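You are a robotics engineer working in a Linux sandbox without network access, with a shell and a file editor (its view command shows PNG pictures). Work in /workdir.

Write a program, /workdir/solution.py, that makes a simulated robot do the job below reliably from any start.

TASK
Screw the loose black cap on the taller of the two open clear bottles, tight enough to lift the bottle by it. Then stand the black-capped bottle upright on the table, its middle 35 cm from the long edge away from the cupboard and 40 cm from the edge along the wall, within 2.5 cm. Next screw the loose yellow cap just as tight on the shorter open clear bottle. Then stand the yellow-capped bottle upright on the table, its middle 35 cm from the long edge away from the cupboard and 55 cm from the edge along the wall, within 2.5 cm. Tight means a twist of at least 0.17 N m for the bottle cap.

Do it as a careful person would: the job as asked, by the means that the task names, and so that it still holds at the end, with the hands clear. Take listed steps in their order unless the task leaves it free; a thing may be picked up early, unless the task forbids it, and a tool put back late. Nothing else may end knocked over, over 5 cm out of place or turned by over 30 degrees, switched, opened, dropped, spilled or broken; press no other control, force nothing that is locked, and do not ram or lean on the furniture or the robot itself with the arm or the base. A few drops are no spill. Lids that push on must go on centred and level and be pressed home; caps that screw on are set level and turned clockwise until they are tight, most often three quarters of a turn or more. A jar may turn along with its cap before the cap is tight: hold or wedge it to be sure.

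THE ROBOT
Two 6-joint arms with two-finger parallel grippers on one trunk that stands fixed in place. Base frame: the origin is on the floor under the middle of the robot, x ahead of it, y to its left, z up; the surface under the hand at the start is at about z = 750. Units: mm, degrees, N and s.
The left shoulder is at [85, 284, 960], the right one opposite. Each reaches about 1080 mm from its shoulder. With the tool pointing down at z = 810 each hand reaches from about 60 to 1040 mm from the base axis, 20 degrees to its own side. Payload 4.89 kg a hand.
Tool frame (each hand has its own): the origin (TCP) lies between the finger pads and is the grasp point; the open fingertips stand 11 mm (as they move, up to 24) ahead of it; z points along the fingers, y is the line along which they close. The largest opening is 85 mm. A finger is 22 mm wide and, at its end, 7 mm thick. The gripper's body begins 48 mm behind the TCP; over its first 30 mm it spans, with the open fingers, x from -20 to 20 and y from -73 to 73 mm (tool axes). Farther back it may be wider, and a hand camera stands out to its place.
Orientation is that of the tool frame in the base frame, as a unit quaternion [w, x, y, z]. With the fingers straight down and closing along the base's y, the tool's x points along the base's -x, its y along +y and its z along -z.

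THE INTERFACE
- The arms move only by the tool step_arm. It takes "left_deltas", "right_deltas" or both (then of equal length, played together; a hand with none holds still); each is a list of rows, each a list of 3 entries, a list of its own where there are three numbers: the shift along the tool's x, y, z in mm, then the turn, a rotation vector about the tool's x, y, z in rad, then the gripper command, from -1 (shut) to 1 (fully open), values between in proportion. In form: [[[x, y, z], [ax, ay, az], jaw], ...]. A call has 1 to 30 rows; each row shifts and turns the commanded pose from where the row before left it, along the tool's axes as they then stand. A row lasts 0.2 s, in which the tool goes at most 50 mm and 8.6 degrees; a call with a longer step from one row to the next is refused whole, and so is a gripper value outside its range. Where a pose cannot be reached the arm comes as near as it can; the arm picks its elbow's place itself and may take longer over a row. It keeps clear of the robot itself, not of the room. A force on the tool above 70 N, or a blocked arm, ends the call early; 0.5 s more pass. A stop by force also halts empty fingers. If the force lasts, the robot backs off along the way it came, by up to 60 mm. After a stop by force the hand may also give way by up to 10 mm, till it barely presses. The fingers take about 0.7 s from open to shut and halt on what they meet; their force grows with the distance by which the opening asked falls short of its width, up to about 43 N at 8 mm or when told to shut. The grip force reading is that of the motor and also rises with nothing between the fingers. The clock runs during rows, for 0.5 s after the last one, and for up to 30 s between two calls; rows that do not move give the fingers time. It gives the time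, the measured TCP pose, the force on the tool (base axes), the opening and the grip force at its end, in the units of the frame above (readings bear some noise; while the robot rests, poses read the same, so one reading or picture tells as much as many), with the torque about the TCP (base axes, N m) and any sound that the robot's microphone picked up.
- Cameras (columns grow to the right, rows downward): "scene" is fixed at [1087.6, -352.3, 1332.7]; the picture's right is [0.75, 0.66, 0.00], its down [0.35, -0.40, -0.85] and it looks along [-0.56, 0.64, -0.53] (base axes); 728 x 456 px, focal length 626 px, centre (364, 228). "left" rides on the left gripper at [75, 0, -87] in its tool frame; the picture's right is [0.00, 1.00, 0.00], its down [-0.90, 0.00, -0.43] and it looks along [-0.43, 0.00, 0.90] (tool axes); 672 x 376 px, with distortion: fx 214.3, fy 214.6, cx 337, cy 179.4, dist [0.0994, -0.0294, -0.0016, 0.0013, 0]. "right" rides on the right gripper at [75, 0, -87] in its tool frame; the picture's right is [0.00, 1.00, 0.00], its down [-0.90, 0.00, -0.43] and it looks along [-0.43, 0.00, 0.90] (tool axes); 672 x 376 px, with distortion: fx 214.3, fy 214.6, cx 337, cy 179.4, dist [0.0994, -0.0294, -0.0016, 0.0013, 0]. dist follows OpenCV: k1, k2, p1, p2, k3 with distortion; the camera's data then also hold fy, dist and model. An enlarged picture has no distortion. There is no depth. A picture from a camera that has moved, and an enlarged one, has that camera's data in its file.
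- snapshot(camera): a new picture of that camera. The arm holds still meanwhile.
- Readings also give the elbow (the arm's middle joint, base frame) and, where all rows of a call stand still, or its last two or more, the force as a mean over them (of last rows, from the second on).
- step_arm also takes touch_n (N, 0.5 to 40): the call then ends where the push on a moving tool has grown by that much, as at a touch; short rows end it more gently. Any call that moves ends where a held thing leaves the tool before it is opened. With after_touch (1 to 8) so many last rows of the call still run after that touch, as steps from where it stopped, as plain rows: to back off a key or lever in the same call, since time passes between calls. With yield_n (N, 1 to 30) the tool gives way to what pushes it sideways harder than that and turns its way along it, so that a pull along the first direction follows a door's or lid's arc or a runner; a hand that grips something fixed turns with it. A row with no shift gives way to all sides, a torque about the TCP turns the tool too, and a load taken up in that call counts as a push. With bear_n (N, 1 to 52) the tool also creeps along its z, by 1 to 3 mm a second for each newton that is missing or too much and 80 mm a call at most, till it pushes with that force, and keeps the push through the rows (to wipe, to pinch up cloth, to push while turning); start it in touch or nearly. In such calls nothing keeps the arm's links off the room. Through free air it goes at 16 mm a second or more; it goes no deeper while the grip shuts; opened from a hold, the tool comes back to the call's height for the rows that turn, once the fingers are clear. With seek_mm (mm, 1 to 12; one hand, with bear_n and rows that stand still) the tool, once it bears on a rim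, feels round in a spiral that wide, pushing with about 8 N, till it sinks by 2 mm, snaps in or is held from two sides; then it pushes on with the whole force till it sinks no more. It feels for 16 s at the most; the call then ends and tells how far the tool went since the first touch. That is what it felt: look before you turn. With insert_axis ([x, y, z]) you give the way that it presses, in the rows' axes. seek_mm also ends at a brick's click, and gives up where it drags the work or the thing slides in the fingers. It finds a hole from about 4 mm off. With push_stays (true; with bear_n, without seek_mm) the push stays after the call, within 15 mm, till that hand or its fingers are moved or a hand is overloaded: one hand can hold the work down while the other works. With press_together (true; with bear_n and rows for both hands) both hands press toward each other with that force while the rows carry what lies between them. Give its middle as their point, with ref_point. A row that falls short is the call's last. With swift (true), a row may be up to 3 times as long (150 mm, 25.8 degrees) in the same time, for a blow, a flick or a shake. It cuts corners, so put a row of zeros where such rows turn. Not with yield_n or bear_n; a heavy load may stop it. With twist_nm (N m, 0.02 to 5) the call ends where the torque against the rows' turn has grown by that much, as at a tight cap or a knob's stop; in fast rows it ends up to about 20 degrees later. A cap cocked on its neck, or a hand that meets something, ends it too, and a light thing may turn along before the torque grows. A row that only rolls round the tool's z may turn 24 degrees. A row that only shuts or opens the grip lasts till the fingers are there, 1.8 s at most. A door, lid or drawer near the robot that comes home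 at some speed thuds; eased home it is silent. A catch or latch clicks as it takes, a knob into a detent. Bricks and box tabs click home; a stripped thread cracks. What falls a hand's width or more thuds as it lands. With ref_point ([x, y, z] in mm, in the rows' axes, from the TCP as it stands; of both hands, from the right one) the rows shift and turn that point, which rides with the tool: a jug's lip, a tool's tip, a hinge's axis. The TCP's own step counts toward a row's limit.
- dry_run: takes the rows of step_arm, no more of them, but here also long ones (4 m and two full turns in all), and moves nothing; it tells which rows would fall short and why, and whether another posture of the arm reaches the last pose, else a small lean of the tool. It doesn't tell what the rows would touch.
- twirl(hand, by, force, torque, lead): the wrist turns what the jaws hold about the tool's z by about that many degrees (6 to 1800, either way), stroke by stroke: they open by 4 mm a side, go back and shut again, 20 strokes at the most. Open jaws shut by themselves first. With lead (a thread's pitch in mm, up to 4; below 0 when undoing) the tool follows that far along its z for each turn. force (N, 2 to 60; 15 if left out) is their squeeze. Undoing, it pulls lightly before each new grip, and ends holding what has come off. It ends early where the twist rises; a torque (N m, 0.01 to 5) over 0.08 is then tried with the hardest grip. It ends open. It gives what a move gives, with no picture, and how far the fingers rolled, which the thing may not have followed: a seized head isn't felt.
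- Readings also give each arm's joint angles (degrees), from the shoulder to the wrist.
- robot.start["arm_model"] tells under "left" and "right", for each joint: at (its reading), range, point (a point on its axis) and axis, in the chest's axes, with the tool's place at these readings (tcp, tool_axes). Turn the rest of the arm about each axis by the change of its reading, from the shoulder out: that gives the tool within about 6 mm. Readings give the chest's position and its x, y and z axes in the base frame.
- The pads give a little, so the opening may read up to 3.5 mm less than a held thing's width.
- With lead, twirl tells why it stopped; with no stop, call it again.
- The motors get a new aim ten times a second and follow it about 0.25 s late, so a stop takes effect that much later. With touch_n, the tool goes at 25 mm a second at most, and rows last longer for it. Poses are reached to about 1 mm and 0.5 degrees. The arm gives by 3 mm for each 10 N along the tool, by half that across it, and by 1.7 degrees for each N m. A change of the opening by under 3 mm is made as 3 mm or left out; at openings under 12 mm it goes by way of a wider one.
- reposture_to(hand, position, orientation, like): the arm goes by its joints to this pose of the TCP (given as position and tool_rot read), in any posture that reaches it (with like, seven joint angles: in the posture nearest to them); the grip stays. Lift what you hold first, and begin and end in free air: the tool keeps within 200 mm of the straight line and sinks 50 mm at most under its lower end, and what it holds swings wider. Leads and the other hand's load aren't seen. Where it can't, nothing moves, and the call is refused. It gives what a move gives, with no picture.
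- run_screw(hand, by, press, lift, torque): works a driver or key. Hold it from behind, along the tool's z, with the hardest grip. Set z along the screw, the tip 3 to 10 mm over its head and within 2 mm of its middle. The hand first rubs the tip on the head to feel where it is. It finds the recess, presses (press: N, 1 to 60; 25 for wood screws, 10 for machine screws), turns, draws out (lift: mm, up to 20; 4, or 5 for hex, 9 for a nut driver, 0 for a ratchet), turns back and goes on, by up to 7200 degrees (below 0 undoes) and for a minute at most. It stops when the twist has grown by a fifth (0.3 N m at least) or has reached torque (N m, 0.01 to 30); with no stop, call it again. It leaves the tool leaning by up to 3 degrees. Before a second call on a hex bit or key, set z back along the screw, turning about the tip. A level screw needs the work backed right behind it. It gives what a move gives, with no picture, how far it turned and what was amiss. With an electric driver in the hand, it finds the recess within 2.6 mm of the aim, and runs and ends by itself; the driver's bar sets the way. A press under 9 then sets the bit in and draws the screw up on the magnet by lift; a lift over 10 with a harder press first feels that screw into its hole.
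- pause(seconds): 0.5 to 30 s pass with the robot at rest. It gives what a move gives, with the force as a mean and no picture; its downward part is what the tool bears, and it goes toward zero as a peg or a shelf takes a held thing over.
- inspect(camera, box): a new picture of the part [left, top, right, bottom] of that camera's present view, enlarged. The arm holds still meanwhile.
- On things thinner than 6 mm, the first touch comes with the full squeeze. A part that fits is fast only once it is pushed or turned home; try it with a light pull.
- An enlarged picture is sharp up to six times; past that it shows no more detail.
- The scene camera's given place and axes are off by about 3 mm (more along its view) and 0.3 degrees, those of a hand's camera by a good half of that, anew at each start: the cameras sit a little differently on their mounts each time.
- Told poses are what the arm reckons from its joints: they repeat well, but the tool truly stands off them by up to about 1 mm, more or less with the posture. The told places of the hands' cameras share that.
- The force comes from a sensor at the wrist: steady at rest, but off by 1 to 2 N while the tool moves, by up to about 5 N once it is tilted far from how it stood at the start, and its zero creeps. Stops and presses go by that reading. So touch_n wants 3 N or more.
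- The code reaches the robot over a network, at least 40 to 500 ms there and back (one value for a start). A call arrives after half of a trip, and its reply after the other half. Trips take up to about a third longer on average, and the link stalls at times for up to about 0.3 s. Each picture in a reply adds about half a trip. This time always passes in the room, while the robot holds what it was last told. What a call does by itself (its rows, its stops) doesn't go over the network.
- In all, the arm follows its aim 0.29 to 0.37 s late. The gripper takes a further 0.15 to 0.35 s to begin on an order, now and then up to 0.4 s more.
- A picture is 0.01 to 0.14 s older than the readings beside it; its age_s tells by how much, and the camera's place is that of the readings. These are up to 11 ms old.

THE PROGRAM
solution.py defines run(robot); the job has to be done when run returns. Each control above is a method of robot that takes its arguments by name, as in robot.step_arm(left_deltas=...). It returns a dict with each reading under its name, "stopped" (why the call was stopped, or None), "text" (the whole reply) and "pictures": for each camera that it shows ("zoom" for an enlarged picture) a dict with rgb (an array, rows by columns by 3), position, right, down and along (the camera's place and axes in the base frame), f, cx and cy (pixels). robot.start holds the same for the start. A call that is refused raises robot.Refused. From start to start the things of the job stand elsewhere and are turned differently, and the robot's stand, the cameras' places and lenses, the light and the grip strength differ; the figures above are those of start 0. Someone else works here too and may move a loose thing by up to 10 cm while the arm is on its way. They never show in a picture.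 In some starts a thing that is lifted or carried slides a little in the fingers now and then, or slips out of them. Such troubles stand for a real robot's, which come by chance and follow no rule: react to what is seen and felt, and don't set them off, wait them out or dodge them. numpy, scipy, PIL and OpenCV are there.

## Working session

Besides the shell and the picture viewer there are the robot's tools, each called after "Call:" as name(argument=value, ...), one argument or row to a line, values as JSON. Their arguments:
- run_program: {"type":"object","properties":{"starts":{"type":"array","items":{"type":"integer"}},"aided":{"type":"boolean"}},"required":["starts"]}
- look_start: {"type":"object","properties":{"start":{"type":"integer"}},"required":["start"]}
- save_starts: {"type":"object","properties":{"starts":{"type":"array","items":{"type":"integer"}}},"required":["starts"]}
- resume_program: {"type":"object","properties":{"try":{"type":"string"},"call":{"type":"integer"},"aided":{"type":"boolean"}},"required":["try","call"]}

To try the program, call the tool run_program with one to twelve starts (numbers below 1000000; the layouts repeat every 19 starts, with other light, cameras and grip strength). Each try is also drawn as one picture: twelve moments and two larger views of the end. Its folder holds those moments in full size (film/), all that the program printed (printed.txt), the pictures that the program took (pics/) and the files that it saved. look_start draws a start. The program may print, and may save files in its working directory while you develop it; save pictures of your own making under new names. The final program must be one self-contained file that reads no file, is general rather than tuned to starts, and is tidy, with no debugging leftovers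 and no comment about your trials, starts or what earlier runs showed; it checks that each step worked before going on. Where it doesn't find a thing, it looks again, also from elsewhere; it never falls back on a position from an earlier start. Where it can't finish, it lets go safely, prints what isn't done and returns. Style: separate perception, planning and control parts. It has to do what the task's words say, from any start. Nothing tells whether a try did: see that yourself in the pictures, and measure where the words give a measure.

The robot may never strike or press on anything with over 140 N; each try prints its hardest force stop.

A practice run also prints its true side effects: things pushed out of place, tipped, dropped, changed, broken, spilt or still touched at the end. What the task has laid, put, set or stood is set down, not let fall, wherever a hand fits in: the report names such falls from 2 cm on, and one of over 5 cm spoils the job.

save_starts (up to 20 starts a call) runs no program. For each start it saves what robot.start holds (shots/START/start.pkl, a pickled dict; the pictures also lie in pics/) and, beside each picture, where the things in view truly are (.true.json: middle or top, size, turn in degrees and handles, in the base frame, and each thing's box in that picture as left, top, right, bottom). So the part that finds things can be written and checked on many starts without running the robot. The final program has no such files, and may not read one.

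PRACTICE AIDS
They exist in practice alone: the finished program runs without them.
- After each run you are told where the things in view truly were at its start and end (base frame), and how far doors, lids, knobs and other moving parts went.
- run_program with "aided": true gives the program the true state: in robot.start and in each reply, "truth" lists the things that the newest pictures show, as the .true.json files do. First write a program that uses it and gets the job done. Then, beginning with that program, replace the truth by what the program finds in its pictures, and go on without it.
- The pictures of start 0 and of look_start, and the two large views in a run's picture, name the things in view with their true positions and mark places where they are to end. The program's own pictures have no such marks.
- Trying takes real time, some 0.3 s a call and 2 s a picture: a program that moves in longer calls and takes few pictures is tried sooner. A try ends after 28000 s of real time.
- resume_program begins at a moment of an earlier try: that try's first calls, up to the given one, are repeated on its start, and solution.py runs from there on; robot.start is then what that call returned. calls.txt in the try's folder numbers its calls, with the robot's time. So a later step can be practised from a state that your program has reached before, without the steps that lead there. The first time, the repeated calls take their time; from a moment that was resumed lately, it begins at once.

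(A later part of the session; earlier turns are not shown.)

```bash
cd /workdir && cat src/0*.py
```

```text
"""Screws the black and the yellow cap on two clear bottles and stands them at their places.

The right hand holds a bottle from the side. The left hand works from above: it carries the
bottles, fetches the caps, turns them, and rights what has fallen over. Units: mm, degrees, N, N m.
"""
from contextlib import contextmanager, suppress
from dataclasses import dataclass, field, replace
from itertools import product, takewhile

import cv2
import numpy as np
from scipy import ndimage
from scipy.spatial import cKDTree
from scipy.spatial.transform import Rotation

TABLE_Z = 750.0
EDGE_ROUNDING = 3.0         # the flat top ends this far short of the table's edges
WORK_AREA = ((20, 500), (130, 870))     # where the left hand reaches, from the long and the wall's edge
UP = np.array([0.0, 0.0, 1.0])

CAP_RADIUS = 12.0
CAP_HEIGHT = 16.0
NECK_RADIUS = 9.5
NECK_HEIGHT = 15.0
THREAD_PITCH = 3.2
SEAT_DEPTH = 9.5            # a cap sinks this far over the neck before its thread bears
CAP_OVER_RIM = 4.0          # top of a tight cap over the bottle's rim


class Setback(Exception):
    """A step did not work out; the job looks at the table again and plans anew."""


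def direction(heading):
    """The level unit vector with this heading."""
    angle = np.radians(heading)
    return np.stack([np.cos(angle), np.sin(angle), np.zeros_like(angle)], axis=-1)


def heading_of(vector):
    return float(np.degrees(np.arctan2(vector[1], vector[0])))


def wrapped(angle):
    return (angle + 180.0) % 360.0 - 180.0


def on_table(xy, height=0.0):
    """The point or points at this height over the table."""
    return np.insert(np.asarray(xy, float)[..., :2], 2, TABLE_Z + height, axis=-1)


def raised(position, height):
    """The position, at least at this height."""
    return np.r_[position[:2], max(position[2], height)]


def apart(a, b):
    """Level distance between two points."""
    return float(np.hypot(a[0] - b[0], a[1] - b[1]))


def top_axes(heading, lean=0.0):
    """Tool axes with the fingers down, leaning toward the heading; the camera is behind."""
    ahead = direction(heading)
    z = ahead * np.sin(np.radians(lean)) - UP * np.cos(np.radians(lean))
    y = np.cross(UP, ahead)
    return np.column_stack([np.cross(y, z), y, z])


def side_axes(heading, dip):
    """Tool axes with the fingers toward the heading, dipping; the camera is on top."""
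    return top_axes(heading + 180.0, dip - 90.0)


# --------------------------------------------------------------------------------------
# Perception
# --------------------------------------------------------------------------------------

CAP_SEEN = 0.5              # least agreement of a picture with a cap's contours
CAP_GLIMPSED = 0.42         # of a far picture with those of an upright cap, however the cap lies
HELD_CAP_SEEN = 0.35        # with those of a cap between the fingers
BOTTLE_SEEN = 0.24          # and with those of a clear bottle
HOLLOW_CONTRAST = 0.2       # a cap's open end is darker within than at its rim by this much (log)
GRID_PITCH = 2.5
BALL = Rotation.create_group("I").apply([0.36, 0.48, 0.8])      # points all over a unit sphere


class View:
    """A picture without distortion, with its camera; `blockers` are spheres that hide parts of it."""

    def __init__(self, picture, correction=np.zeros(3), blockers=()):
        self.axes = np.array([picture["right"], picture["down"], picture["along"]], float).T
        self.position = np.array(picture["position"], float) + self.axes @ correction
        self.focal = np.array([picture["f"], picture.get("fy", picture["f"])], float)
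        self.centre = np.array([picture["cx"], picture["cy"]], float) - 0.5
        self.rgb = np.asarray(picture["rgb"], np.float32)
        if "dist" in picture:
            matrix = np.array([[self.focal[0], 0, self.centre[0]], [0, self.focal[1], self.centre[1]], [0, 0, 1]])
            self.rgb = cv2.undistort(self.rgb, matrix, np.array(picture["dist"], float))
        self.logs = np.log(self.rgb + 12)
        self.fields = {}
        self.clear = np.ones(self.rgb.shape[:2], np.float32)
        for *centre, radius in blockers:
            if (centre - self.position) @ self.axes[:, 2] > radius + 5:
                outline = self.project(centre + radius * BALL).clip(-9999, 9999).astype(np.int32)
                cv2.fillConvexPoly(self.clear, cv2.convexHull(outline), 0)

    def project(self, points):
        """Pixel columns and rows; far outside the picture for points behind the camera."""
        local = (points - self.position.astype(points.dtype)) @ self.axes.astype(points.dtype)
        depth = np.maximum(local[..., 2:], 1e-3)
        return local[..., :2] / depth * self.focal.astype(points.dtype) + self.centre.astype(points.dtype)

    def shows(self, points):
        return self.sample(self.clear, points) > 0.99

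    def sample(self, image, points):
        """Values of an image at an array of points; 0 outside the picture."""
        pixels = self.project(points).clip(-9, 9999).astype(np.float32).reshape(-1, 2)
        rows = np.resize(pixels, (len(pixels) // 1000 + 1, 1000, 2))
        values = cv2.remap(image, rows, None, cv2.INTER_LINEAR).reshape(-1, *image.shape[2:])
        return values[:len(pixels)].reshape(points.shape[:-1] + image.shape[2:])

    def pixels_per_mm(self, point):
        return self.focal[0] / max((point - self.position) @ self.axes[:, 2], 50.0)

    def glint(self, points):
        """How much fine, bright detail there is round each point, against the median; 0 where it is hidden."""
        scale = self.pixels_per_mm(np.median(points.reshape(-1, 3), axis=0))
        window = np.ones((2 * int(2 * scale) + 3,) * 2, np.uint8)
        detail = cv2.morphologyEx(cv2.GaussianBlur(self.logs[..., 2], None, 0.8), cv2.MORPH_TOPHAT, window)
        glint = np.sqrt(self.sample(cv2.GaussianBlur(detail ** 2, None, 4 * scale), points))
        shown = self.shows(points)
        return shown * glint / (np.median(glint[shown]) + 1e-6 if shown.any() else 1.0)

    def field(self, kind, blur):
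        """Where "lines" (bright and thin) or "edges" run, as vectors of twice the normal's angle.

        Their length is near 1 on a contour, whatever its contrast, and near 0 in the grain.
        A third channel tells where the picture is not blocked.
        """
        if (kind, blur) not in self.fields:
            smooth = cv2.GaussianBlur(self.logs, None, blur)
            if kind == "lines":
                pale = smooth @ np.float32([0.15, 0.35, 0.5])
                xx, yy, xy = (cv2.Sobel(pale, -1, *order, ksize=3) / 4 for order in ((2, 0), (0, 2), (1, 1)))
                vectors = np.dstack([yy - xx, -2 * xy]) * (xx + yy < 0)[..., None]
                strength = np.linalg.norm(vectors, axis=2)
            else:
                tinted = np.dstack([smooth, 2 * (smooth[..., 0] - smooth[..., 2])])
                x, y = (cv2.Sobel(tinted, -1, *order, ksize=3) / 8 for order in ((1, 0), (0, 1)))
                vectors = np.dstack([(x * x - y * y).sum(2), (2 * x * y).sum(2)])
                strength = np.sqrt(np.linalg.norm(vectors, axis=2))
                vectors /= strength[..., None] + 1e-9
            grain = np.percentile(strength[strength > 0], 50)
            crest = cv2.dilate(strength, np.ones((2 * int(1.5 * blur + 0.5) + 1,) * 2, np.uint8))
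            vectors /= np.hypot(crest, 3 * grain)[..., None]
            self.fields[kind, blur] = np.dstack([vectors, self.clear]).astype(np.float32)
        return self.fields[kind, blur]


def ring(radius, height, count=24):
    """A circle round the axis, as a function of the camera's distance from the axis and height."""
    angles = (np.arange(count, dtype=np.float32) + 0.5) * 2 * np.pi / count

    def contour(away, up):
        cos, sin = np.cos(angles) + 0 * away, np.sin(angles) + 0 * away
        points = radius * cos, radius * sin, height + 0 * cos
        normals = cos * (up - height), sin * (up - height), radius - away * cos
        return points, normals, np.ones_like(cos)
    return contour


def flanks(radii, heights):
    """The two outlines of a round body with this profile."""
    slope = np.tile(np.gradient(radii, heights), 2).astype(np.float32)
    radius, height = np.tile(radii, 2).astype(np.float32), np.tile(heights, 2).astype(np.float32)
    side = np.repeat(np.float32([-1, 1]), len(radii))

    def contour(away, up):
        cos = (radius + slope * (up - height)) / away
        sin = side * np.sqrt(np.maximum(1 - cos ** 2, 0))
        return (radius * cos, radius * sin, height + 0 * cos), (cos, sin, -slope + 0 * cos), np.abs(cos) < 1
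    return contour


def end_outline(radius, height, facing):
    """The part of a solid cylinder's end (facing +1 or -1 along the axis) that outlines it."""
    circle = ring(radius, height)

    def contour(away, up):
        points, normals, _ = circle(away, up)
        return points, normals, (away * points[0] > radius ** 2) != (facing * (up - height) > 0)
    return contour


def cap_shape(height=0.0):
    """Contours of a cap with its open end at this height: (kind of field, contour) pairs."""
    return [("edges", end_outline(CAP_RADIUS, height + 0.2, -1)),
            ("edges", end_outline(CAP_RADIUS - 0.3, height + CAP_HEIGHT - 0.3, 1)),
            ("edges", flanks(np.full(4, CAP_RADIUS), height + np.linspace(2, CAP_HEIGHT - 2, 4)))]


def bottle_shape(radius, height, capped):
    wall, shoulder, bend = radius - 0.5, height - 21 - 0.3 * radius, np.radians([15, 28, 40, 52])
    heights = np.linspace(5, shoulder, int(shoulder / 5))
    body = [("lines", ring(radius - 2.3, 0.6, 32)),
            ("lines", flanks(np.full(len(heights), wall), heights)),
            ("lines", flanks(NECK_RADIUS + (wall - NECK_RADIUS) * np.cos(bend),
                             shoulder + (height - 17 - shoulder) * np.sin(bend)))]
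    if capped:
        return body + cap_shape(height + CAP_OVER_RIM - CAP_HEIGHT)
    return body + [("lines", ring(NECK_RADIUS - 0.9, height, 20))]


def agreement(view, shape, feet, axes=UP, grain=0.5):
    """How well the picture shows a round shape at each pose, from about 0 to 1.

    A pose is the foot of the shape's axis and its direction. Contours finer than `grain` (mm) blur.
    """
    feet = np.atleast_2d(feet).astype(np.float32)
    axes = np.broadcast_to(axes, feet.shape).astype(np.float32)
    blur = max(0.9, round(2 * grain * view.pixels_per_mm(np.median(feet, axis=0))) / 2)
    scores = []
    for first in range(0, len(feet), 4000):
        foot, axis = feet[first:first + 4000], axes[first:first + 4000]
        sight = view.position.astype(np.float32) - foot
        up = (sight * axis).sum(1, keepdims=True)
        toward = sight - up * axis + 1e-3
        away = np.linalg.norm(toward, axis=1, keepdims=True)
        frame = np.stack([toward / away, np.cross(axis, toward / away), axis], axis=1)
        total = shown = whole = 0
        for kind, contour in shape:
            points, normals, used = contour(away, up)
            points = foot[:, None] + np.stack(points, -1) @ frame
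            seen = view.sample(view.field(kind, blur), points)
            visible = used * (seen[..., 2] > 0.99)
            x, y = np.moveaxis(np.stack(normals, -1) @ (frame @ view.axes[:, :2].astype(np.float32)), -1, 0)
            fit = (seen[..., 0] * (x * x - y * y) + seen[..., 1] * 2 * x * y) / (x * x + y * y + 1e-9)
            total, shown, whole = total + (fit * visible).sum(1), shown + visible.sum(1), whole + used.sum(1)
        scores.append(total / np.maximum(shown, 0.7 * whole))
    return np.concatenate(scores)


def lattice(reaches, counts):
    """All combinations of evenly spread offsets, one row each."""
    spans = [np.linspace(-reach, reach, count) for reach, count in zip(reaches, counts)]
    return np.stack(np.meshgrid(*spans, indexing="ij"), -1).reshape(-1, len(spans))


def climb(score, start, steps, rounds=4):
    """Maximises a function of rows of parameters on ever finer lattices; gives the value and the row."""
    best, steps = np.array(start, float), np.array(steps, float)
    for _ in range(rounds):
        trials = best + lattice(2 * steps, [5] * len(steps))
        scores = score(trials)
        best, steps = trials[scores.argmax()], steps / 2
    return float(scores.max()), best


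def find_standing(views, shape, guess, reach):
    """How well an upright shape fits the views near a guess, at best, and where."""
    def score(xys, grain=0.5):
        return np.mean([agreement(view, shape, on_table(xys), grain=grain) for view in views], axis=0)

    trials = guess + lattice([reach] * 2, [int(2 * reach / 1.2) + 1] * 2)
    return climb(score, trials[score(trials, 1.0).argmax()], [0.6, 0.6])


def find_lying(views, thing, reach):
    """How well a thing on its side fits the views near its last place, at best, where and along which axis."""
    def score(poses, grain=0.5):
        axes = direction(poses[:, 2])
        feet = on_table(poses, thing.radius) - thing.length / 2 * axes
        return np.mean([agreement(view, thing.shape, feet, axes, grain) for view in views], axis=0)

    trials = np.r_[thing.xy, 0] + lattice([reach, reach, 176], [19, 19, 45])
    fit, pose = climb(score, trials[score(trials, 1.0).argmax()], [0.8, 0.8, 2.5])
    return fit, pose[:2], direction(pose[2])


def hollowness(views, middle, outward):
    """Above 0 if the end of a cap that faces this way is open, below if it is shut, 0 if it isn't seen."""
    end, spokes = middle + CAP_HEIGHT / 2 * outward, np.cross(BALL, outward)
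    spokes /= np.linalg.norm(spokes, axis=1, keepdims=True)
    contrasts = []
    for view in views:
        if (view.position - end) @ outward > 0.25 * np.linalg.norm(view.position - end):
            rim, within = (view.sample(view.logs, end + part * CAP_RADIUS * spokes) for part in (0.92, 0.65))
            contrasts.append(np.median((rim - within)[:, 1]) - HOLLOW_CONTRAST)
    return np.mean(contrasts) if contrasts else 0.0


def find_held_cap(view, foot, tool):
    """How well a cap between the fingers fits the view, and how far off a foot along the tool's x it seems."""
    shifts = lattice([6.0, 1.2], [121, 9])
    scores = agreement(view, cap_shape(), foot + shifts @ tool[:, :2].T, -tool[:, 2])
    return float(scores.max()), float(shifts[scores.argmax(), 0])


def camera_correction(views, guess):
    """How far a hand's camera stands off its told place, from differently turned views of a standing cap.

    Gives None if the views don't agree on one cap at one place.
    """
    equations, places = [], []
    for view in views:
        fit, xy = find_standing([view], cap_shape(), guess, 14.0)
        if fit < CAP_SEEN:
            return None
        sight = on_table(xy, CAP_HEIGHT / 2) - view.position
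        onto_table = np.column_stack([np.eye(2), -sight[:2] / sight[2]])
        equations.append(np.hstack([np.eye(2), -onto_table @ view.axes]))
        places.append(xy)
    equations, places = np.vstack(equations), np.concatenate(places)
    prior = 0.05 * np.eye(5)[2:]
    solution = np.linalg.lstsq(np.vstack([equations, prior]), np.r_[places, 0, 0, 0], rcond=None)[0]
    return solution[2:] if np.abs(equations @ solution - places).max() < 0.8 else None


@dataclass(eq=False)
class Thing:
    """A round thing: where it was last, its axis from foot to top, and whether it is on the table there."""
    name: str
    radius: float
    length: float
    xy: np.ndarray = None
    axis: np.ndarray = field(default_factory=UP.copy)
    present: bool = False
    doubted: list = field(default_factory=list)     # places where a close look did not find it

    @property
    def upright(self):
        return self.axis[2] > 0.5

    @property
    def lying(self):
        return abs(self.axis[2]) < 0.5

    @property
    def middle(self):
        return on_table(self.xy, self.radius if self.lying else self.length / 2)

    def columns(self):
        """Upright columns that enclose it, as rows of x, y, radius, height."""
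        if not self.lying:
            return [(*self.xy, self.radius, self.length)]
        spine = self.xy + np.linspace(-0.4, 0.4, 5)[:, None] * self.length * self.axis[:2]
        return [(*xy, self.radius, 2 * self.radius) for xy in spine]


@dataclass(eq=False)
class Cap(Thing):
    """A cap; its foot is its open end."""
    shade: str = ""
    least_fit = CAP_SEEN
    shape = cap_shape()

    def find(self, views, reach):
        """Takes the pose near the last one that fits the views best; tells whether it fits well."""
        fit, xy, axis = max((*find_standing(views, self.shape, self.xy, reach), UP),
                            find_lying(views, self, reach), key=lambda found: found[0])
        if fit > self.least_fit:
            self.xy, self.axis = xy, axis
            if hollowness(views, self.middle, axis) > hollowness(views, self.middle, -axis):
                self.axis = -axis
        return fit > self.least_fit


@dataclass(eq=False)
class Bottle(Thing):
    """A bottle with its cap, its place (from the long edge, from the wall's edge) and how far its job is."""
    hold_height: float = 0.0
    cap: Cap = None
    place: tuple = ()
    capped: bool = False
    turned: float = 0.0
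    tight: bool = False
    placed: bool = False
    misses: int = 0         # tries to cap it where it stands
    least_fit = BOTTLE_SEEN

    @property
    def shape(self):
        return bottle_shape(self.radius, self.length, self.capped)

    def columns(self):
        if self.lying:
            return super().columns()
        return [(*self.xy, self.radius, self.length - NECK_HEIGHT), (*self.xy, CAP_RADIUS, self.length + CAP_OVER_RIM)]

    def find(self, views, reach):
        """Takes the pose near the last one that fits the views best; tells whether it fits well."""
        if self.lying:
            fit, xy, axis = find_lying(views, self, reach)
        else:
            (fit, xy), axis = find_standing(views, self.shape, self.xy, reach), UP
        if fit > self.least_fit:
            self.xy, self.axis = xy, axis
        return fit > self.least_fit


def bottles_of_the_job():
    return [Bottle("taller bottle", 20.0, 105.5, hold_height=42.0, place=(350.0, 400.0),
                   cap=Cap("black cap", CAP_RADIUS, CAP_HEIGHT, shade="dark")),
            Bottle("shorter bottle", 14.5, 70.0, hold_height=28.0, place=(350.0, 550.0),
                   cap=Cap("yellow cap", CAP_RADIUS, CAP_HEIGHT, shade="yellow"))]
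```

```bash
cd /workdir && cat src/10*.py src/20*.py
```

```text
@dataclass
class Table:
    """The corner of the robot's edge and the wall's edge, and the heading across the table."""
    corner: np.ndarray
    heading: float

    def place(self, distances):
        """The points at these distances from the long edge and from the wall's edge."""
        return self.corner + np.dot(distances, [direction(self.heading)[:2], direction(self.heading - 90)[:2]])

    def margin(self, xy):
        """The distance to the nearer of the two edges."""
        return np.minimum(*((xy - self.corner) @ direction(self.heading + turn)[:2] for turn in (0, -90)))

    def grid(self, across, along, pitch):
        """Points on the table between two pairs of distances, as a 2-D array."""
        spans = np.arange(across[0], across[1] + 1, pitch), np.arange(along[0], along[1] + 1, pitch)
        return on_table(self.place(np.stack(np.meshgrid(*spans, indexing="ij"), -1)))

    def spots(self, pitch, nearest):
        """A grid over the part of the table where both hands work, by the summed distance to some points."""
        spots = self.grid((90, 400), (200, 800), pitch).reshape(-1, 3)[:, :2]
        return sorted(spots, key=lambda spot: sum(apart(spot, xy) for xy in nearest))


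def edge_contrast(views, lines, span):
    """How sharply the table's warm colour ends at each line (inward heading, distance from the base)."""
    inward = direction(lines[:, :1])
    points = TABLE_Z * UP + inward * lines[:, 1, None, None] + np.cross(UP, inward) * span[:, None]
    total, count = 0, len(span)
    for view in views:
        warmth = cv2.GaussianBlur(view.logs[..., 0] - view.logs[..., 2], None, 0.8)
        inside, outside = points + 4 * inward, points - 4 * inward
        shown = view.shows(inside) & view.shows(outside)
        step = np.tanh((view.sample(warmth, inside) - view.sample(warmth, outside)) / 0.3)
        total, count = total + (step * shown).sum(1), count + shown.sum(1)
    return total / count


def find_table(views):
    """The table, from its long edge before the robot and its edge along the wall, or None."""
    def long_edge(lines):
        return edge_contrast(views, lines, np.arange(-400.0, 520.0, 12.0))

    trials = lattice([12, 250], [49, 168]) + [0, 550]
    long_contrast, (heading, ahead) = climb(long_edge, trials[long_edge(trials).argmax()], [0.3, 1.5])
    trials = lattice([0, 350], [1, 701]) + [heading - 90, -650]
    contrasts = edge_contrast(views, trials, ahead + np.arange(40.0, 520.0, 8.0))
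    if min(long_contrast, contrasts.max()) < 0.17:
        return None
    top = Table(np.zeros(2), heading).place((ahead, trials[contrasts.argmax(), 1]))
    return Table(Table(top, heading).place((-EDGE_ROUNDING, -EDGE_ROUNDING)), heading)


@dataclass
class Layout:
    """What is on the table: the bottles with their caps, and points in all other things."""
    table: Table
    bottles: list
    clutter: cKDTree = None

    def things(self, but=()):
        """The bottles and the loose caps that are known to be on the table."""
        both = self.bottles + [bottle.cap for bottle in self.bottles]
        return [thing for thing in both if thing.present and thing not in but]


class Survey:
    """Finds the things of a layout in outlooks: lists of views from one place each, the whole picture first."""

    def __init__(self, outlooks, layout):
        self.outlooks, self.layout = outlooks, layout
        self.grid = layout.table.grid(*WORK_AREA, GRID_PITCH)
        self.tints = {view: self.tint(view) for views in outlooks for view in views}

    def tint(self, view):
        """A picture's log colours, counted from the table's own."""
        logs, points = cv2.GaussianBlur(view.logs, None, 0.8), self.grid[::8, ::8]
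        seen = view.sample(logs, points)[view.shows(points)]
        return logs - (np.median(seen, axis=0) if len(seen) else 0)

    def colour(self, centre):
        """Tells "yellow" from "dark" (black, or clear before the table) and from "other"."""
        points = centre + 5.0 * BALL
        seen = [view.sample(tint, points)[view.shows(points)] for view, tint in self.tints.items()]
        red, green, blue = np.median(np.vstack(seen + [np.zeros(3)]), axis=0)
        if green - blue > 0.45 and abs(red - green) < 0.35:
            return "yellow"
        grey = abs(green - (red + blue) / 2) < 0.2 and blue - red < 0.68
        return "dark" if grey and green < 0.7 else "other"

    def evidence(self, thing, feet):
        """The agreement with an upright thing at a grid of feet, from the three best outlooks."""
        maps = []
        for views in self.outlooks:
            scores = np.zeros(feet.shape[:2])
            for view in views:
                shown = view.shows(feet + thing.length / 2 * UP)
                if shown.any():
                    scores[shown] = np.maximum(scores[shown], agreement(view, thing.shape, feet[shown], grain=1.0))
            maps.append(ndimage.gaussian_filter(ndimage.maximum_filter(scores, 5), 1.0))
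        return np.sort(maps, axis=0)[-3:].mean(axis=0)

    def distances(self, xy):
        return np.linalg.norm(self.grid[..., :2] - xy, axis=-1)

    def free(self, margin):
        """Where the grid is this far from all things found so far."""
        columns = [column for thing in self.layout.things() for column in thing.columns()]
        return np.all([self.distances(column[:2]) > column[2] + margin for column in columns], axis=0)

    def settle(self, thing, scores, least, ranks, height, shades):
        """Puts a thing at the best ranked peak of the scores that has one of these shades at a height."""
        peaks = (scores == ndimage.maximum_filter(scores, 15)) & (scores > least)
        ranks = ranks - 0.3 * sum(self.distances(xy) < 20 for xy in thing.doubted)
        for foot in self.grid[peaks][np.argsort(-ranks[peaks])]:
            if self.colour(foot + height * UP) in shades:
                thing.xy, thing.present = foot[:2], True
                break

    def find_upright(self, thing, least, height, shades):
        scores = self.evidence(thing, self.grid) * self.free(thing.radius - 8)
        thing.axis = UP
        self.settle(thing, scores, least, scores, height, shades)

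    def find_fallen(self, bottle):
        """Takes a patch of fine, bright detail near a bottle's last place for the bottle on its side."""
        middles = self.grid + bottle.radius * UP
        glints = [np.max([view.glint(middles) for view in views], axis=0) for views in self.outlooks]
        glint = np.clip(np.sort(glints, axis=0)[-2] - 1.5, 0, 1) * self.free(12)
        scores = ndimage.gaussian_filter(glint, 0.2 * bottle.length / GRID_PITCH, mode="constant")
        bottle.axis = direction(0.0)
        self.settle(bottle, scores, 0.3, scores - self.distances(bottle.xy) / 400, bottle.radius, ["dark"])

    def sees_cap_on(self, bottle):
        near = bottle.xy + lattice([10, 10], [9, 9]).reshape(9, 9, 2)
        return (self.evidence(bottle.cap, on_table(near, bottle.length - SEAT_DEPTH)).max() > CAP_SEEN
                and self.colour(on_table(bottle.xy, bottle.length - 3)) == bottle.cap.shade)

    def renew(self):
        """Looks for each bottle standing or else fallen, and for each cap on its neck or else on the table."""
        bottles = self.layout.bottles
        for thing in self.layout.things():
            thing.present = False
        for bottle in bottles:
            self.find_upright(bottle, BOTTLE_SEEN, bottle.length - 3, ["dark", bottle.cap.shade])
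        for bottle in bottles:
            if not bottle.tight:
                bottle.capped = bottle.present and self.sees_cap_on(bottle)
            if not bottle.capped:
                self.find_upright(bottle.cap, CAP_GLIMPSED, CAP_HEIGHT / 2, [bottle.cap.shade])
        for bottle in bottles:
            if not bottle.present and bottle.xy is not None:
                self.find_fallen(bottle)
        self.layout.clutter = self.clutter()

    def clutter(self):
        """The points through which no picture sees the table, but for those in the things found."""
        table = self.layout.table
        points = table.grid((20, 620), (40, 1000), 10)[:, :, None] + np.arange(8, 150, 10)[:, None] * UP
        hidden = bare = 0
        for view in (views[0] for views in self.outlooks):
            red, green, blue = np.moveaxis(self.tints[view], -1, 0)
            strange = (green > 0.55) | (abs(red - green) > 0.3) | (abs(green - blue) > 0.35)
            hit = view.sample(cv2.dilate(strange.astype(np.float32), np.ones((3, 3))), points) > 0.5
            sight = points - view.position
            behind = view.position + sight * (TABLE_Z - view.position[2]) / sight[..., 2:]
            telling = view.shows(points) & (table.margin(behind[..., :2]) > 15)
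            hidden, bare = hidden + (telling & hit), bare + (telling & ~hit)
        solid = (hidden >= 2) & (bare == 0)
        for thing in self.layout.things():
            solid &= np.linalg.norm(points[..., :2] - thing.xy, axis=-1) > (32 + 0.4 * thing.length * thing.lying)
        labels, _ = ndimage.label(solid, np.ones((3, 3, 3)))
        solid &= np.bincount(labels.ravel())[labels] >= 8
        return cKDTree(points[np.logical_or.accumulate(solid[..., ::-1], axis=2)[..., ::-1]])


# --------------------------------------------------------------------------------------
# Planning
# --------------------------------------------------------------------------------------

HOLD_DIP = 20.0             # keeps the holding hand's body off the table
HOLD_BACK = 55.0            # where the holding hand comes down, short of the bottle
HOLD_RISE = 150.0
STROKE = 80.0               # the turning fingers stay clear of the holding hand's camera
HOVER = 100.0               # the left hand looks from this far above a grip
TRAVEL_HEIGHT = TABLE_Z + 140.0
CLEARANCE = 20.0
CARRY_LIFT = 16.0
TIP_HEIGHT = 3.0            # the fingertips end this far short of the table and of a cap's open end
TIPPING_LEAN = 45.0         # from this lean to its opposite, a held thing makes a quarter turn
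LINK_RADIUS = 70.0
SIDE_POSTURE = (5.0, 45.0, 0.0, 100.0, 35.0, -50.0, -15.0)


class Arm:
    """The kinematics of one arm, from the robot's own model of it."""

    def __init__(self, start, side):
        model = start["arm_model"][side]
        chest = np.array(start["chest position"], float)
        self.rest = np.array(model["at"], float)
        self.limits = np.array(model["range"], float)
        self.points = np.array(model["point"], float) + chest
        self.axes = np.array(model["axis"], float)
        self.tcp = np.array(model["tcp"], float) + chest
        self.tool = np.array(model["tool_axes"], float).T
        self.base = self.points[0]

    def forward(self, angles):
        """The TCP, the tool's axes, and the points and axes of the joints at these angles."""
        turns = Rotation.from_rotvec(self.axes * np.radians(angles - self.rest)[:, None]).as_matrix()
        rotation, shift, points, axes = np.eye(3), np.zeros(3), [], []
        for point, axis, turn in zip(self.points, self.axes, turns):
            points.append(rotation @ point + shift)
            axes.append(rotation @ axis)
            shift = shift + rotation @ (point - turn @ point)
            rotation = rotation @ turn
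        return rotation @ self.tcp + shift, rotation @ self.tool, np.array(points), np.array(axes)

    def links(self, angles):
        """The outline of the forearm and the wrist, as rows of x, y, z, radius."""
        points = self.forward(angles)[2]
        return np.insert(spread(points[3:6], 60.0), 3, LINK_RADIUS, axis=1)

    def solve(self, position, axes, near):
        """Joint angles for a pose, in the posture of `near`; None if it is no easy pose."""
        angles = np.array(near, float)
        for _ in range(40):
            tcp, tool, points, hinges = self.forward(angles)
            error = np.r_[position - tcp, 300.0 * Rotation.from_matrix(axes @ tool.T).as_rotvec()]
            if np.linalg.norm(error) < 0.5:
                inside = (angles > self.limits[:, 0] + 8) & (angles < self.limits[:, 1] - 8)
                wrist = angles[5] * np.sign(near[5])
                easy = np.delete(inside, 2).all() and angles[3] > 26 and 28 < wrist < 152
                return angles if easy else None
            jacobian = np.hstack([np.cross(hinges, tcp - points), 300.0 * hinges]).T
            step = np.degrees(jacobian.T @ np.linalg.solve(jacobian @ jacobian.T + 25 * np.eye(6), error))
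            angles += step * min(1.0, 20.0 / np.abs(step).max())
        return None

    def solve_down(self, position, axes):
        """The same for a pose with the fingers about downward."""
        near = self.rest.copy()
        near[6] += self.axes[6, 2] * (bearing(axes)[0] - bearing(self.tool)[0])
        return self.solve(position, axes, near)


def bearing(axes, middle=0.0):
    """The heading, within half a turn of `middle`, and the lean of tool axes whose y is level."""
    heading = middle + wrapped(heading_of(axes[:, 1]) - 90 - middle)
    return np.array([heading, np.degrees(np.arctan2(axes[:, 2] @ direction(heading), -axes[2, 2]))])


def poses_between(start, end, stride, middle=0.0):
    """The (position, axes) poses of a straight move; the wrist never winds half a turn from `middle`."""
    first, last = (np.r_[position, bearing(axes, middle)] for position, axes in (start, end))
    way = last - first
    count = int(max(np.linalg.norm(way[:3]) / stride, np.linalg.norm(way[3:]) / 7.5)) + 1
    return [start] + [(row[:3], top_axes(*row[3:])) for row in np.linspace(first, last, count + 1)[1:]]


def spread(path, pitch=12.0):
    """Close points along a polyline."""
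    return np.vstack([np.linspace(a, b, int(np.linalg.norm(b - a) / pitch) + 2) for a, b in zip(path, path[1:])])


def fingertip(opening):
    """How far the fingertips stand ahead of the TCP; each swings on a 57 mm link."""
    return np.sqrt(57.0 ** 2 - ((opening - 12.6) / 2) ** 2) - 33.0


CAP_DEPTH = TIP_HEIGHT + fingertip(2 * CAP_RADIUS)      # from the TCP to a held cap's open end


def hand_spheres(position, axes, opening):
    """A hand's outline, as rows of x, y, z, radius."""
    tip, half = fingertip(opening), opening / 2
    spheres = [(0, 0, z, 41) for z in (-125, -150, -175, -200)] + [(0, 0, -245, 66)]
    spheres += [(0, y, z, 21) for y in (-24, 0, 24) for z in (-70, -95)]
    spheres += [(-43, y, z, 13) for y in (-8, 8) for z in (-97, -115)]
    spheres += [(80, 0, -104, 22), (55, 0, -118, 14)]
    for side in (-1, 1):
        spheres += [(x, side * (half + 5), tip - z, 7) for x in (-5, 5) for z in (6, 16, 26, 36)]
        knuckle, elbow = np.array([half + 17, tip - 52]), np.array([55 + opening / 10, -78])
        spheres += [(0, side * y, z, 16) for y, z in np.linspace(knuckle, elbow, 4)]
    spheres = np.array(spheres, float)
    return np.column_stack([position + spheres[:, :3] @ axes.T, spheres[:, 3]])


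@dataclass
class Room:
    """What a hand must keep off: clutter, columns on the table (x, y, radius, height) and spheres."""
    clutter: cKDTree
    columns: list
    spheres: np.ndarray

    @classmethod
    def of(cls, layout, but=(), spheres=np.zeros((0, 4))):
        return cls(layout.clutter, [column for thing in layout.things(but) for column in thing.columns()], spheres)

    def gaps(self, spheres, shifts=np.zeros(3)):
        """The smallest gap to these spheres, for each of their shifts."""
        centres, radii = spheres[None, :, :3] + np.atleast_2d(shifts)[:, None], spheres[:, 3]
        distance = np.minimum(self.clutter.query(centres, distance_upper_bound=130)[0], 130) - 4
        for x, y, radius, height in self.columns:
            beside = np.maximum(np.hypot(centres[..., 0] - x, centres[..., 1] - y) - radius, 0)
            distance = np.minimum(distance, np.hypot(beside, np.maximum(centres[..., 2] - TABLE_Z - height, 0)))
        others = np.linalg.norm(centres[:, :, None] - self.spheres[:, :3], axis=3) - self.spheres[:, 3]
        return (np.minimum(distance, others.min(2, initial=np.inf)) - radii).min(1)

    def gap_along(self, spheres, path):
        """The smallest gap while the spheres are shifted along a polyline."""
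        return float(self.gaps(spheres, spread(path)).min())


@dataclass
class Grip:
    """A way to take a thing: the tool's axes and the TCP, counted from the thing's foot."""
    axes: np.ndarray
    offset: np.ndarray
    opening: float

    def pose(self, xy, lift=0.0):
        return on_table(xy, lift) + self.offset, self.axes

    def spheres(self, xy):
        return hand_spheres(*self.pose(xy), self.opening)


def grip_from_above(heading, lean, radius=CAP_RADIUS, tip_height=TIP_HEIGHT, beyond=6.0):
    """Takes a round thing with the fingertips at this height; leaning, they reach beyond its middle."""
    axes, slant = top_axes(heading, lean), np.tan(np.radians(lean))
    tips = UP * (tip_height + 6.5 * abs(slant)) + direction(heading) * beyond * slant
    return Grip(axes, tips - fingertip(2 * radius) * axes[:, 2], 2 * radius + 22.0)


def grip_from_side(bottle, heading):
    offset = UP * bottle.hold_height - 6.0 * direction(heading)
    return Grip(side_axes(heading, HOLD_DIP), offset, 2 * bottle.radius + 30.0)


class Planner:
    """Chooses grips, paths and the spots where things are put."""

    def __init__(self, start):
        self.top, self.holder = Arm(start, "left"), Arm(start, "right")

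    # The left arm

    def outward(self, xy):
        return heading_of(on_table(xy) - self.top.base)

    def reaches(self, pose):
        return self.top.solve_down(*pose) is not None

    def gap(self, room, pose, opening):
        """The smallest gap to the left arm at a pose; below 0 if that is no easy pose."""
        angles = self.top.solve_down(*pose)
        if angles is None:
            return min(room.gaps(hand_spheres(*pose, opening))[0], -1.0)
        return room.gaps(np.vstack([hand_spheres(*pose, opening), self.top.links(angles)]))[0]

    def fits(self, room, grip, xy, least=4.0):
        """Whether the left hand can come down to a grip with this much room."""
        return (room.gap_along(grip.spheres(xy), [0 * UP, HOVER * UP]) > least
                and all(self.gap(room, grip.pose(xy, lift), grip.opening) > least for lift in (0, HOVER)))

    def crossing_height(self, room, opening, start, end, lowest, clearance):
        """The lowest height from which the left arm goes clear of all things between two poses."""
        gaps = {}
        for height in np.arange(max(lowest, min(start[0][2], end[0][2])), TABLE_Z + 400, 15):
            ends = [(raised(position, height), axes) for position, axes in (start, end)]
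            gaps[height] = min(self.gap(room, pose, opening) for pose in poses_between(*ends, 25.0))
            if gaps[height] > clearance:
                break
        return max(gaps, key=lambda height: gaps[height] - 0.02 * height)

    def low_stretch(self, room, opening, start, end):
        """The last pose that the left hand reaches on its way toward `end` without rising."""
        poses = poses_between(start, (np.r_[end[0][:2], start[0][2]], end[1]), 15.0)
        wanted = min(self.gap(room, start, opening), CLEARANCE + 5)
        return list(takewhile(lambda pose: self.gap(room, pose, opening) >= wanted, poses))[-1]

    def grips_from_above(self, room, places, leans=(0,), **shape):
        """The grips that reach all these places and are clear at them, the best first."""
        ranked = []
        for lean, heading in product(leans, range(-120, 121, 15)):
            grip = grip_from_above(heading, lean, **shape)
            gap = min(room.gap_along(grip.spheres(xy), [0 * UP, HOVER * UP]) for xy in places)
            cost = lean - 2 * min(gap, 30) + 0.05 * abs(heading - self.outward(places[-1]))
            ranked.append((cost, len(ranked), grip))
        return (grip for _, _, grip in sorted(ranked) if all(self.fits(room, grip, xy) for xy in places))

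    # Caps and fallen bottles

    def lookouts(self, xy):
        """Poses from which the left camera sees a thing on the table aslant, from all sides."""
        poses = []
        for turn, back, lean in (0, 90, 10), (-115, 50, 0), (115, 50, 0):
            heading = self.outward(xy) + turn
            poses.append((on_table(xy, 150) - back * direction(heading), top_axes(heading, lean)))
        return poses[:1] + [pose for pose in poses[1:] if self.reaches(pose)]

    def cap_grip(self, room, cap):
        """A grip on an upright cap along its axis, or None."""
        return next(self.grips_from_above(room, [cap.xy]), None)

    def tipping_place(self, room, table, xy):
        """The nearest roomy spot, and a heading, at which the hand can lean both ways; or None."""
        for spot, turn in product(table.spots(30.0, nearest=[xy]), (90, -90, 0)):
            heading = self.outward(spot) + turn
            grips = [grip_from_above(heading, lean) for lean in (TIPPING_LEAN, -TIPPING_LEAN, 0)]
            if all(self.fits(room, grip, spot, 35.0) for grip in grips):
                return spot, heading
        return None

    def righting(self, room, table, thing):
        """Puts a thing at a roomy spot and, if the hand can lean where it is, a quarter turn nearer to upright.

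        Gives the grip, the hand's pose when it lets go and the thing as it then stands; or None.
        """
        place = self.tipping_place(room, table, thing.xy)
        if place is None:
            return None
        spot, final = place
        headings = heading_of(thing.axis) + np.array([0, 180]) if thing.lying else final + np.arange(0, 360, 15)
        leans = TIPPING_LEAN * np.array([(1, -1), (-1, 1), (0, 0), (1, 1), (-1, -1)])
        for (before, after), heading in product(leans, sorted(wrapped(headings), key=lambda h: abs(h - final))):
            grip = grip_from_above(heading, before, thing.radius, beyond=0.1 * thing.length if thing.lying else 6.0)
            turn = top_axes(final, after) @ grip.axes.T
            moved = replace(thing, xy=spot, axis=turn @ thing.axis)
            if moved.axis[2] > thing.axis[2] - 0.5 and self.fits(room, grip, thing.xy):
                return grip, (moved.middle + turn @ (grip.pose(thing.xy)[0] - thing.middle), turn @ grip.axes), moved
        return None

    # Standing bottles

    def carry(self, layout, bottle, target):
        """A grip on a bottle's top and a path for its foot, low over the table; or None."""
        room, ends = Room.of(layout, but=[bottle]), np.array([[*bottle.xy, 0.0], [*target, 0.0]])
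        body = [(*on_table((0, 0), z), bottle.radius + 2) for z in np.arange(CARRY_LIFT, bottle.length, 12)]
        vias = layout.table.spots(40.0, nearest=[bottle.xy, target])[:80]
        paths = [ends] + [np.insert(ends, 1, [*via, 0.0], axis=0) for via in vias]
        tip_height = bottle.length + CAP_OVER_RIM * bottle.capped - 11.0
        for grip in self.grips_from_above(room, [bottle.xy, target], (0, 10, 20, 30), tip_height=tip_height):
            spheres = np.vstack([body, grip.spheres((0, 0))])
            at_ends = room.gaps(spheres, ends)
            for path in paths if at_ends.min() > 2 else []:
                shifts = spread(path)
                wanted = (at_ends - 2 + 0.1 * np.linalg.norm(shifts[:, None] - ends, axis=2)).min(1)
                clear = (room.gaps(spheres, shifts) >= wanted.clip(max=CLEARANCE)).all()
                if clear and self.reaches(grip.pose(path[1])):
                    return grip, path[:, :2]
        return None

    def hold(self, layout, bottle, xy):
        """The heading from which a bottle at xy can be held and capped, or None."""
        room = Room.of(layout, but=[bottle])
        for heading in heading_of(on_table(xy) - self.holder.base) + np.array([10, 0, 20, -10, 30, -20]):
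            grip, back = grip_from_side(bottle, heading), -HOLD_BACK * direction(heading)
            way_in = [back + HOLD_RISE * UP, back, 0 * UP]
            if room.gap_along(grip.spheres(xy), way_in) < 15:
                continue
            postures = [self.holder.solve(grip.pose(xy)[0] + shift, grip.axes, SIDE_POSTURE) for shift in way_in]
            turning = [grip_from_above(heading + part * STROKE, 0, tip_height=bottle.length - 10)
                       for part in (-0.5, 0, 0.5)]
            if (all(angles is not None for angles in postures)
                    and all(self.gap(room, turn.pose(xy, lift), turn.opening) > 12
                            for turn, lift in product(turning, (0, 70)))
                    and self.can_fetch_cap(layout, bottle, xy, [grip.spheres(xy), self.holder.links(postures[-1])])):
                return float(heading)
        return None

    def can_fetch_cap(self, layout, bottle, xy, holder):
        """Whether the left hand gets at a bottle's cap while the right arm, with these spheres, holds it at xy."""
        if bottle.capped:
            return True
        room = Room.of(layout, [bottle, bottle.cap], np.vstack(holder))
        grip = self.cap_grip(replace(room, columns=room.columns + replace(bottle, xy=xy).columns()), bottle.cap)
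        arm_alone = replace(room, clutter=cKDTree(np.zeros((0, 3))), columns=[])
        return grip is not None and self.fits(arm_alone, grip, bottle.cap.xy, CLEARANCE + 5)

    def free_spots(self, layout, bottle):
        """Roomy spots off the bottles' final places, the least detour for this bottle first."""
        room, table = Room.of(layout, but=[bottle]), layout.table
        for spot in table.spots(30.0, nearest=[bottle.xy, bottle.xy, table.place(bottle.place)]):
            if (apart(spot, bottle.xy) > 30 and room.gaps(np.array([[*on_table(spot), bottle.radius]]))[0] > 50
                    and all(apart(spot, table.place(other.place)) > (50 if other is bottle else 100)
                            for other in layout.bottles)):
                yield spot

    def spot_to_cap(self, layout, bottle):
        """The nearest spot where a bottle can be held and capped, or None."""
        for spot in self.free_spots(layout, bottle):
            around = [spot, *(spot + 10 * direction([0, 120, 240])[:, :2])]
            if all(self.hold(layout, bottle, xy) is not None for xy in around) and self.carry(layout, bottle, spot):
                return spot
        return None

    def spot_aside(self, layout, bottle, xy):
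        """The nearest spot where a bottle is well away from xy, or None."""
        spots = (spot for spot in self.free_spots(layout, bottle) if apart(spot, xy) > 140)
        return next((spot for spot in spots if self.carry(layout, bottle, spot)), None)
```

```bash
cd /workdir && cat src/30*.py
```

```text
# --------------------------------------------------------------------------------------
# Control
# --------------------------------------------------------------------------------------

STILL = (np.zeros(3), np.zeros(3))


class Link:
    """The robot's controls, with the newest readings."""

    def __init__(self, robot):
        self.robot = robot
        self.readings = robot.start

    def act(self, control, **arguments):
        try:
            reply = getattr(self.robot, control)(**arguments)
        except self.robot.Refused as refusal:
            raise Setback(f"{control} was refused: {refusal}") from refusal
        self.readings = {**self.readings, **reply}
        return reply


class Hand:
    """Moves and readings of one hand, in the base frame; `middle` is the middle of its wrist's headings."""

    def __init__(self, link, side, arm, middle):
        self.link, self.side, self.arm, self.middle = link, side, arm, middle
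        self.jaw = 1.0

    def reading(self, name):
        return np.array(self.link.readings[f"{self.side}_{name}"], float)

    @property
    def position(self):
        return self.reading("position")

    @property
    def axes(self):
        return Rotation.from_quat(np.roll(self.reading("tool_rot"), -1)).as_matrix()

    @property
    def pose(self):
        return self.position, self.axes

    @property
    def width(self):
        return float(self.reading("gripper_width"))

    def spheres(self):
        return np.vstack([hand_spheres(*self.pose, self.width), self.arm.links(self.reading("joint angles"))])

    def holds(self, radius):
        return self.jaw == -1 and -4.0 < self.width - 2 * radius < 2.5

    def play(self, steps, **options):
        """Plays (shift, turn) steps; gives the reason if they were stopped early."""
        rows = [[[float(v) for v in shift], [float(v) for v in turn], self.jaw] for shift, turn in steps]
        for first in range(0, len(rows), 30):
            reply = self.link.act("step_arm", **{f"{self.side}_deltas": rows[first:first + 30]}, **options)
            if reply["stopped"]:
                return reply["stopped"]
        return None

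    def steps_to(self, position, axes, stride):
        poses = poses_between(self.pose, (position, axes), stride, self.middle)
        return [(before.T @ (end - start), Rotation.from_matrix(before.T @ after).as_rotvec())
                for (start, before), (end, after) in zip(poses, poses[1:])]

    def move(self, position, axes, stride=40.0):
        """Goes straight to a pose through free air."""
        for _ in range(2):
            stop = self.play(self.steps_to(position, axes, stride))
            if stop:
                raise Setback(f"the {self.side} hand was stopped: {stop}")
            if np.linalg.norm(position - self.position) < 2.5:
                return
        raise Setback(f"the {self.side} hand did not get where it was sent")

    def shift(self, way, stride=40.0):
        self.move(self.position + way, self.axes, stride)

    def rise_to(self, height, stride=40.0):
        if self.position[2] < height - 3:
            self.move(raised(self.position, height), self.axes, stride)

    def feel(self, position, axes, force=4.0, stride=3.0):
        """Goes slowly toward a pose; tells whether something was touched on the way."""
        return bool(self.play(self.steps_to(position, axes, stride), touch_n=force))

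    def reposture(self, position, axes, posture):
        """Goes by the joints to a pose, in the arm's posture nearest to this one."""
        orientation = np.roll(Rotation.from_matrix(axes).as_quat(), 1)
        self.link.act("reposture_to", hand=self.side, position=position.tolist(),
                      orientation=orientation.tolist(), like=self.arm.solve(position, axes, posture).tolist())

    def set_opening(self, opening):
        """The opening for the moves to come."""
        self.jaw = float(np.clip(opening / 42.5 - 1, -1, 1))

    def open_to(self, opening):
        self.set_opening(opening)
        self.play([STILL])

    def grasp(self, radius, name):
        self.open_to(0.0)
        if not self.holds(radius):
            raise Setback(f"the {self.side} hand did not get the {name}: it shut to {self.width:.0f} mm")

    def twist(self):
        """The torque that works against a clockwise turn, at rest."""
        return float(np.mean([self.link.act("pause", seconds=0.5)[f"{self.side}_torque"][2] for _ in range(2)]))


class Camera:
    """Takes views; `carrier` is the hand that it rides on, if any."""

    def __init__(self, link, name, hands, carrier=None):
        self.link, self.name, self.hands, self.carrier = link, name, hands, carrier
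        self.correction = np.zeros(3)
        self.first = self.developed(link.readings["pictures"][name])
        position, axes = self.frame()
        self.mount = axes.T @ (self.first.position - position), axes.T @ self.first.axes

    def frame(self):
        return self.carrier.pose if self.carrier else (np.zeros(3), np.eye(3))

    def developed(self, picture):
        return View(picture, self.correction, np.vstack([hand.spheres() for hand in self.hands]))

    def whole(self):
        return self.developed(self.link.act("snapshot", camera=self.name)["pictures"][self.name])

    def close_up(self, points):
        """An enlarged view of the part of the picture that shows these points."""
        position, axes = self.frame()
        local = (points.reshape(-1, 3) - position - axes @ self.mount[0]) @ axes @ self.mount[1]
        size = np.array(self.first.rgb.shape[1::-1])
        pixels = (local[:, :2] / np.maximum(local[:, 2:], 1.0) * self.first.focal + self.first.centre).clip(0, size)
        extent = size * np.clip((np.ptp(pixels, axis=0) / size).max(), 1 / 6, 0.9)
        corner = ((pixels.min(0) + pixels.max(0) - extent) / 2).clip(0, size - extent)
        box = [int(value) for value in (*corner, *(corner + extent))]
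        return self.developed(self.link.act("inspect", camera=self.name, box=box)["pictures"]["zoom"])

    def view_of(self, thing, margin):
        """An enlarged view of a thing and this much of the table round it, whichever way it lies."""
        radius, height = (thing.length / 2, 2 * thing.radius) if thing.lying else (thing.radius, thing.length)
        rims = on_table(thing.xy) + (radius + margin) * BALL[:, None] * [1, 1, 0.2]
        return self.close_up(rims + np.array([[0], [height]]) * UP)

    def outlook(self, table):
        """The whole picture and enlarged views of the two halves of the work area."""
        across, (first, last) = WORK_AREA
        halves = (first, (first + last) / 2 + 30), ((first + last) / 2 - 30, last)
        return [self.whole()] + [self.close_up(table.grid(across, half, 40) + 40 * UP) for half in halves]
```

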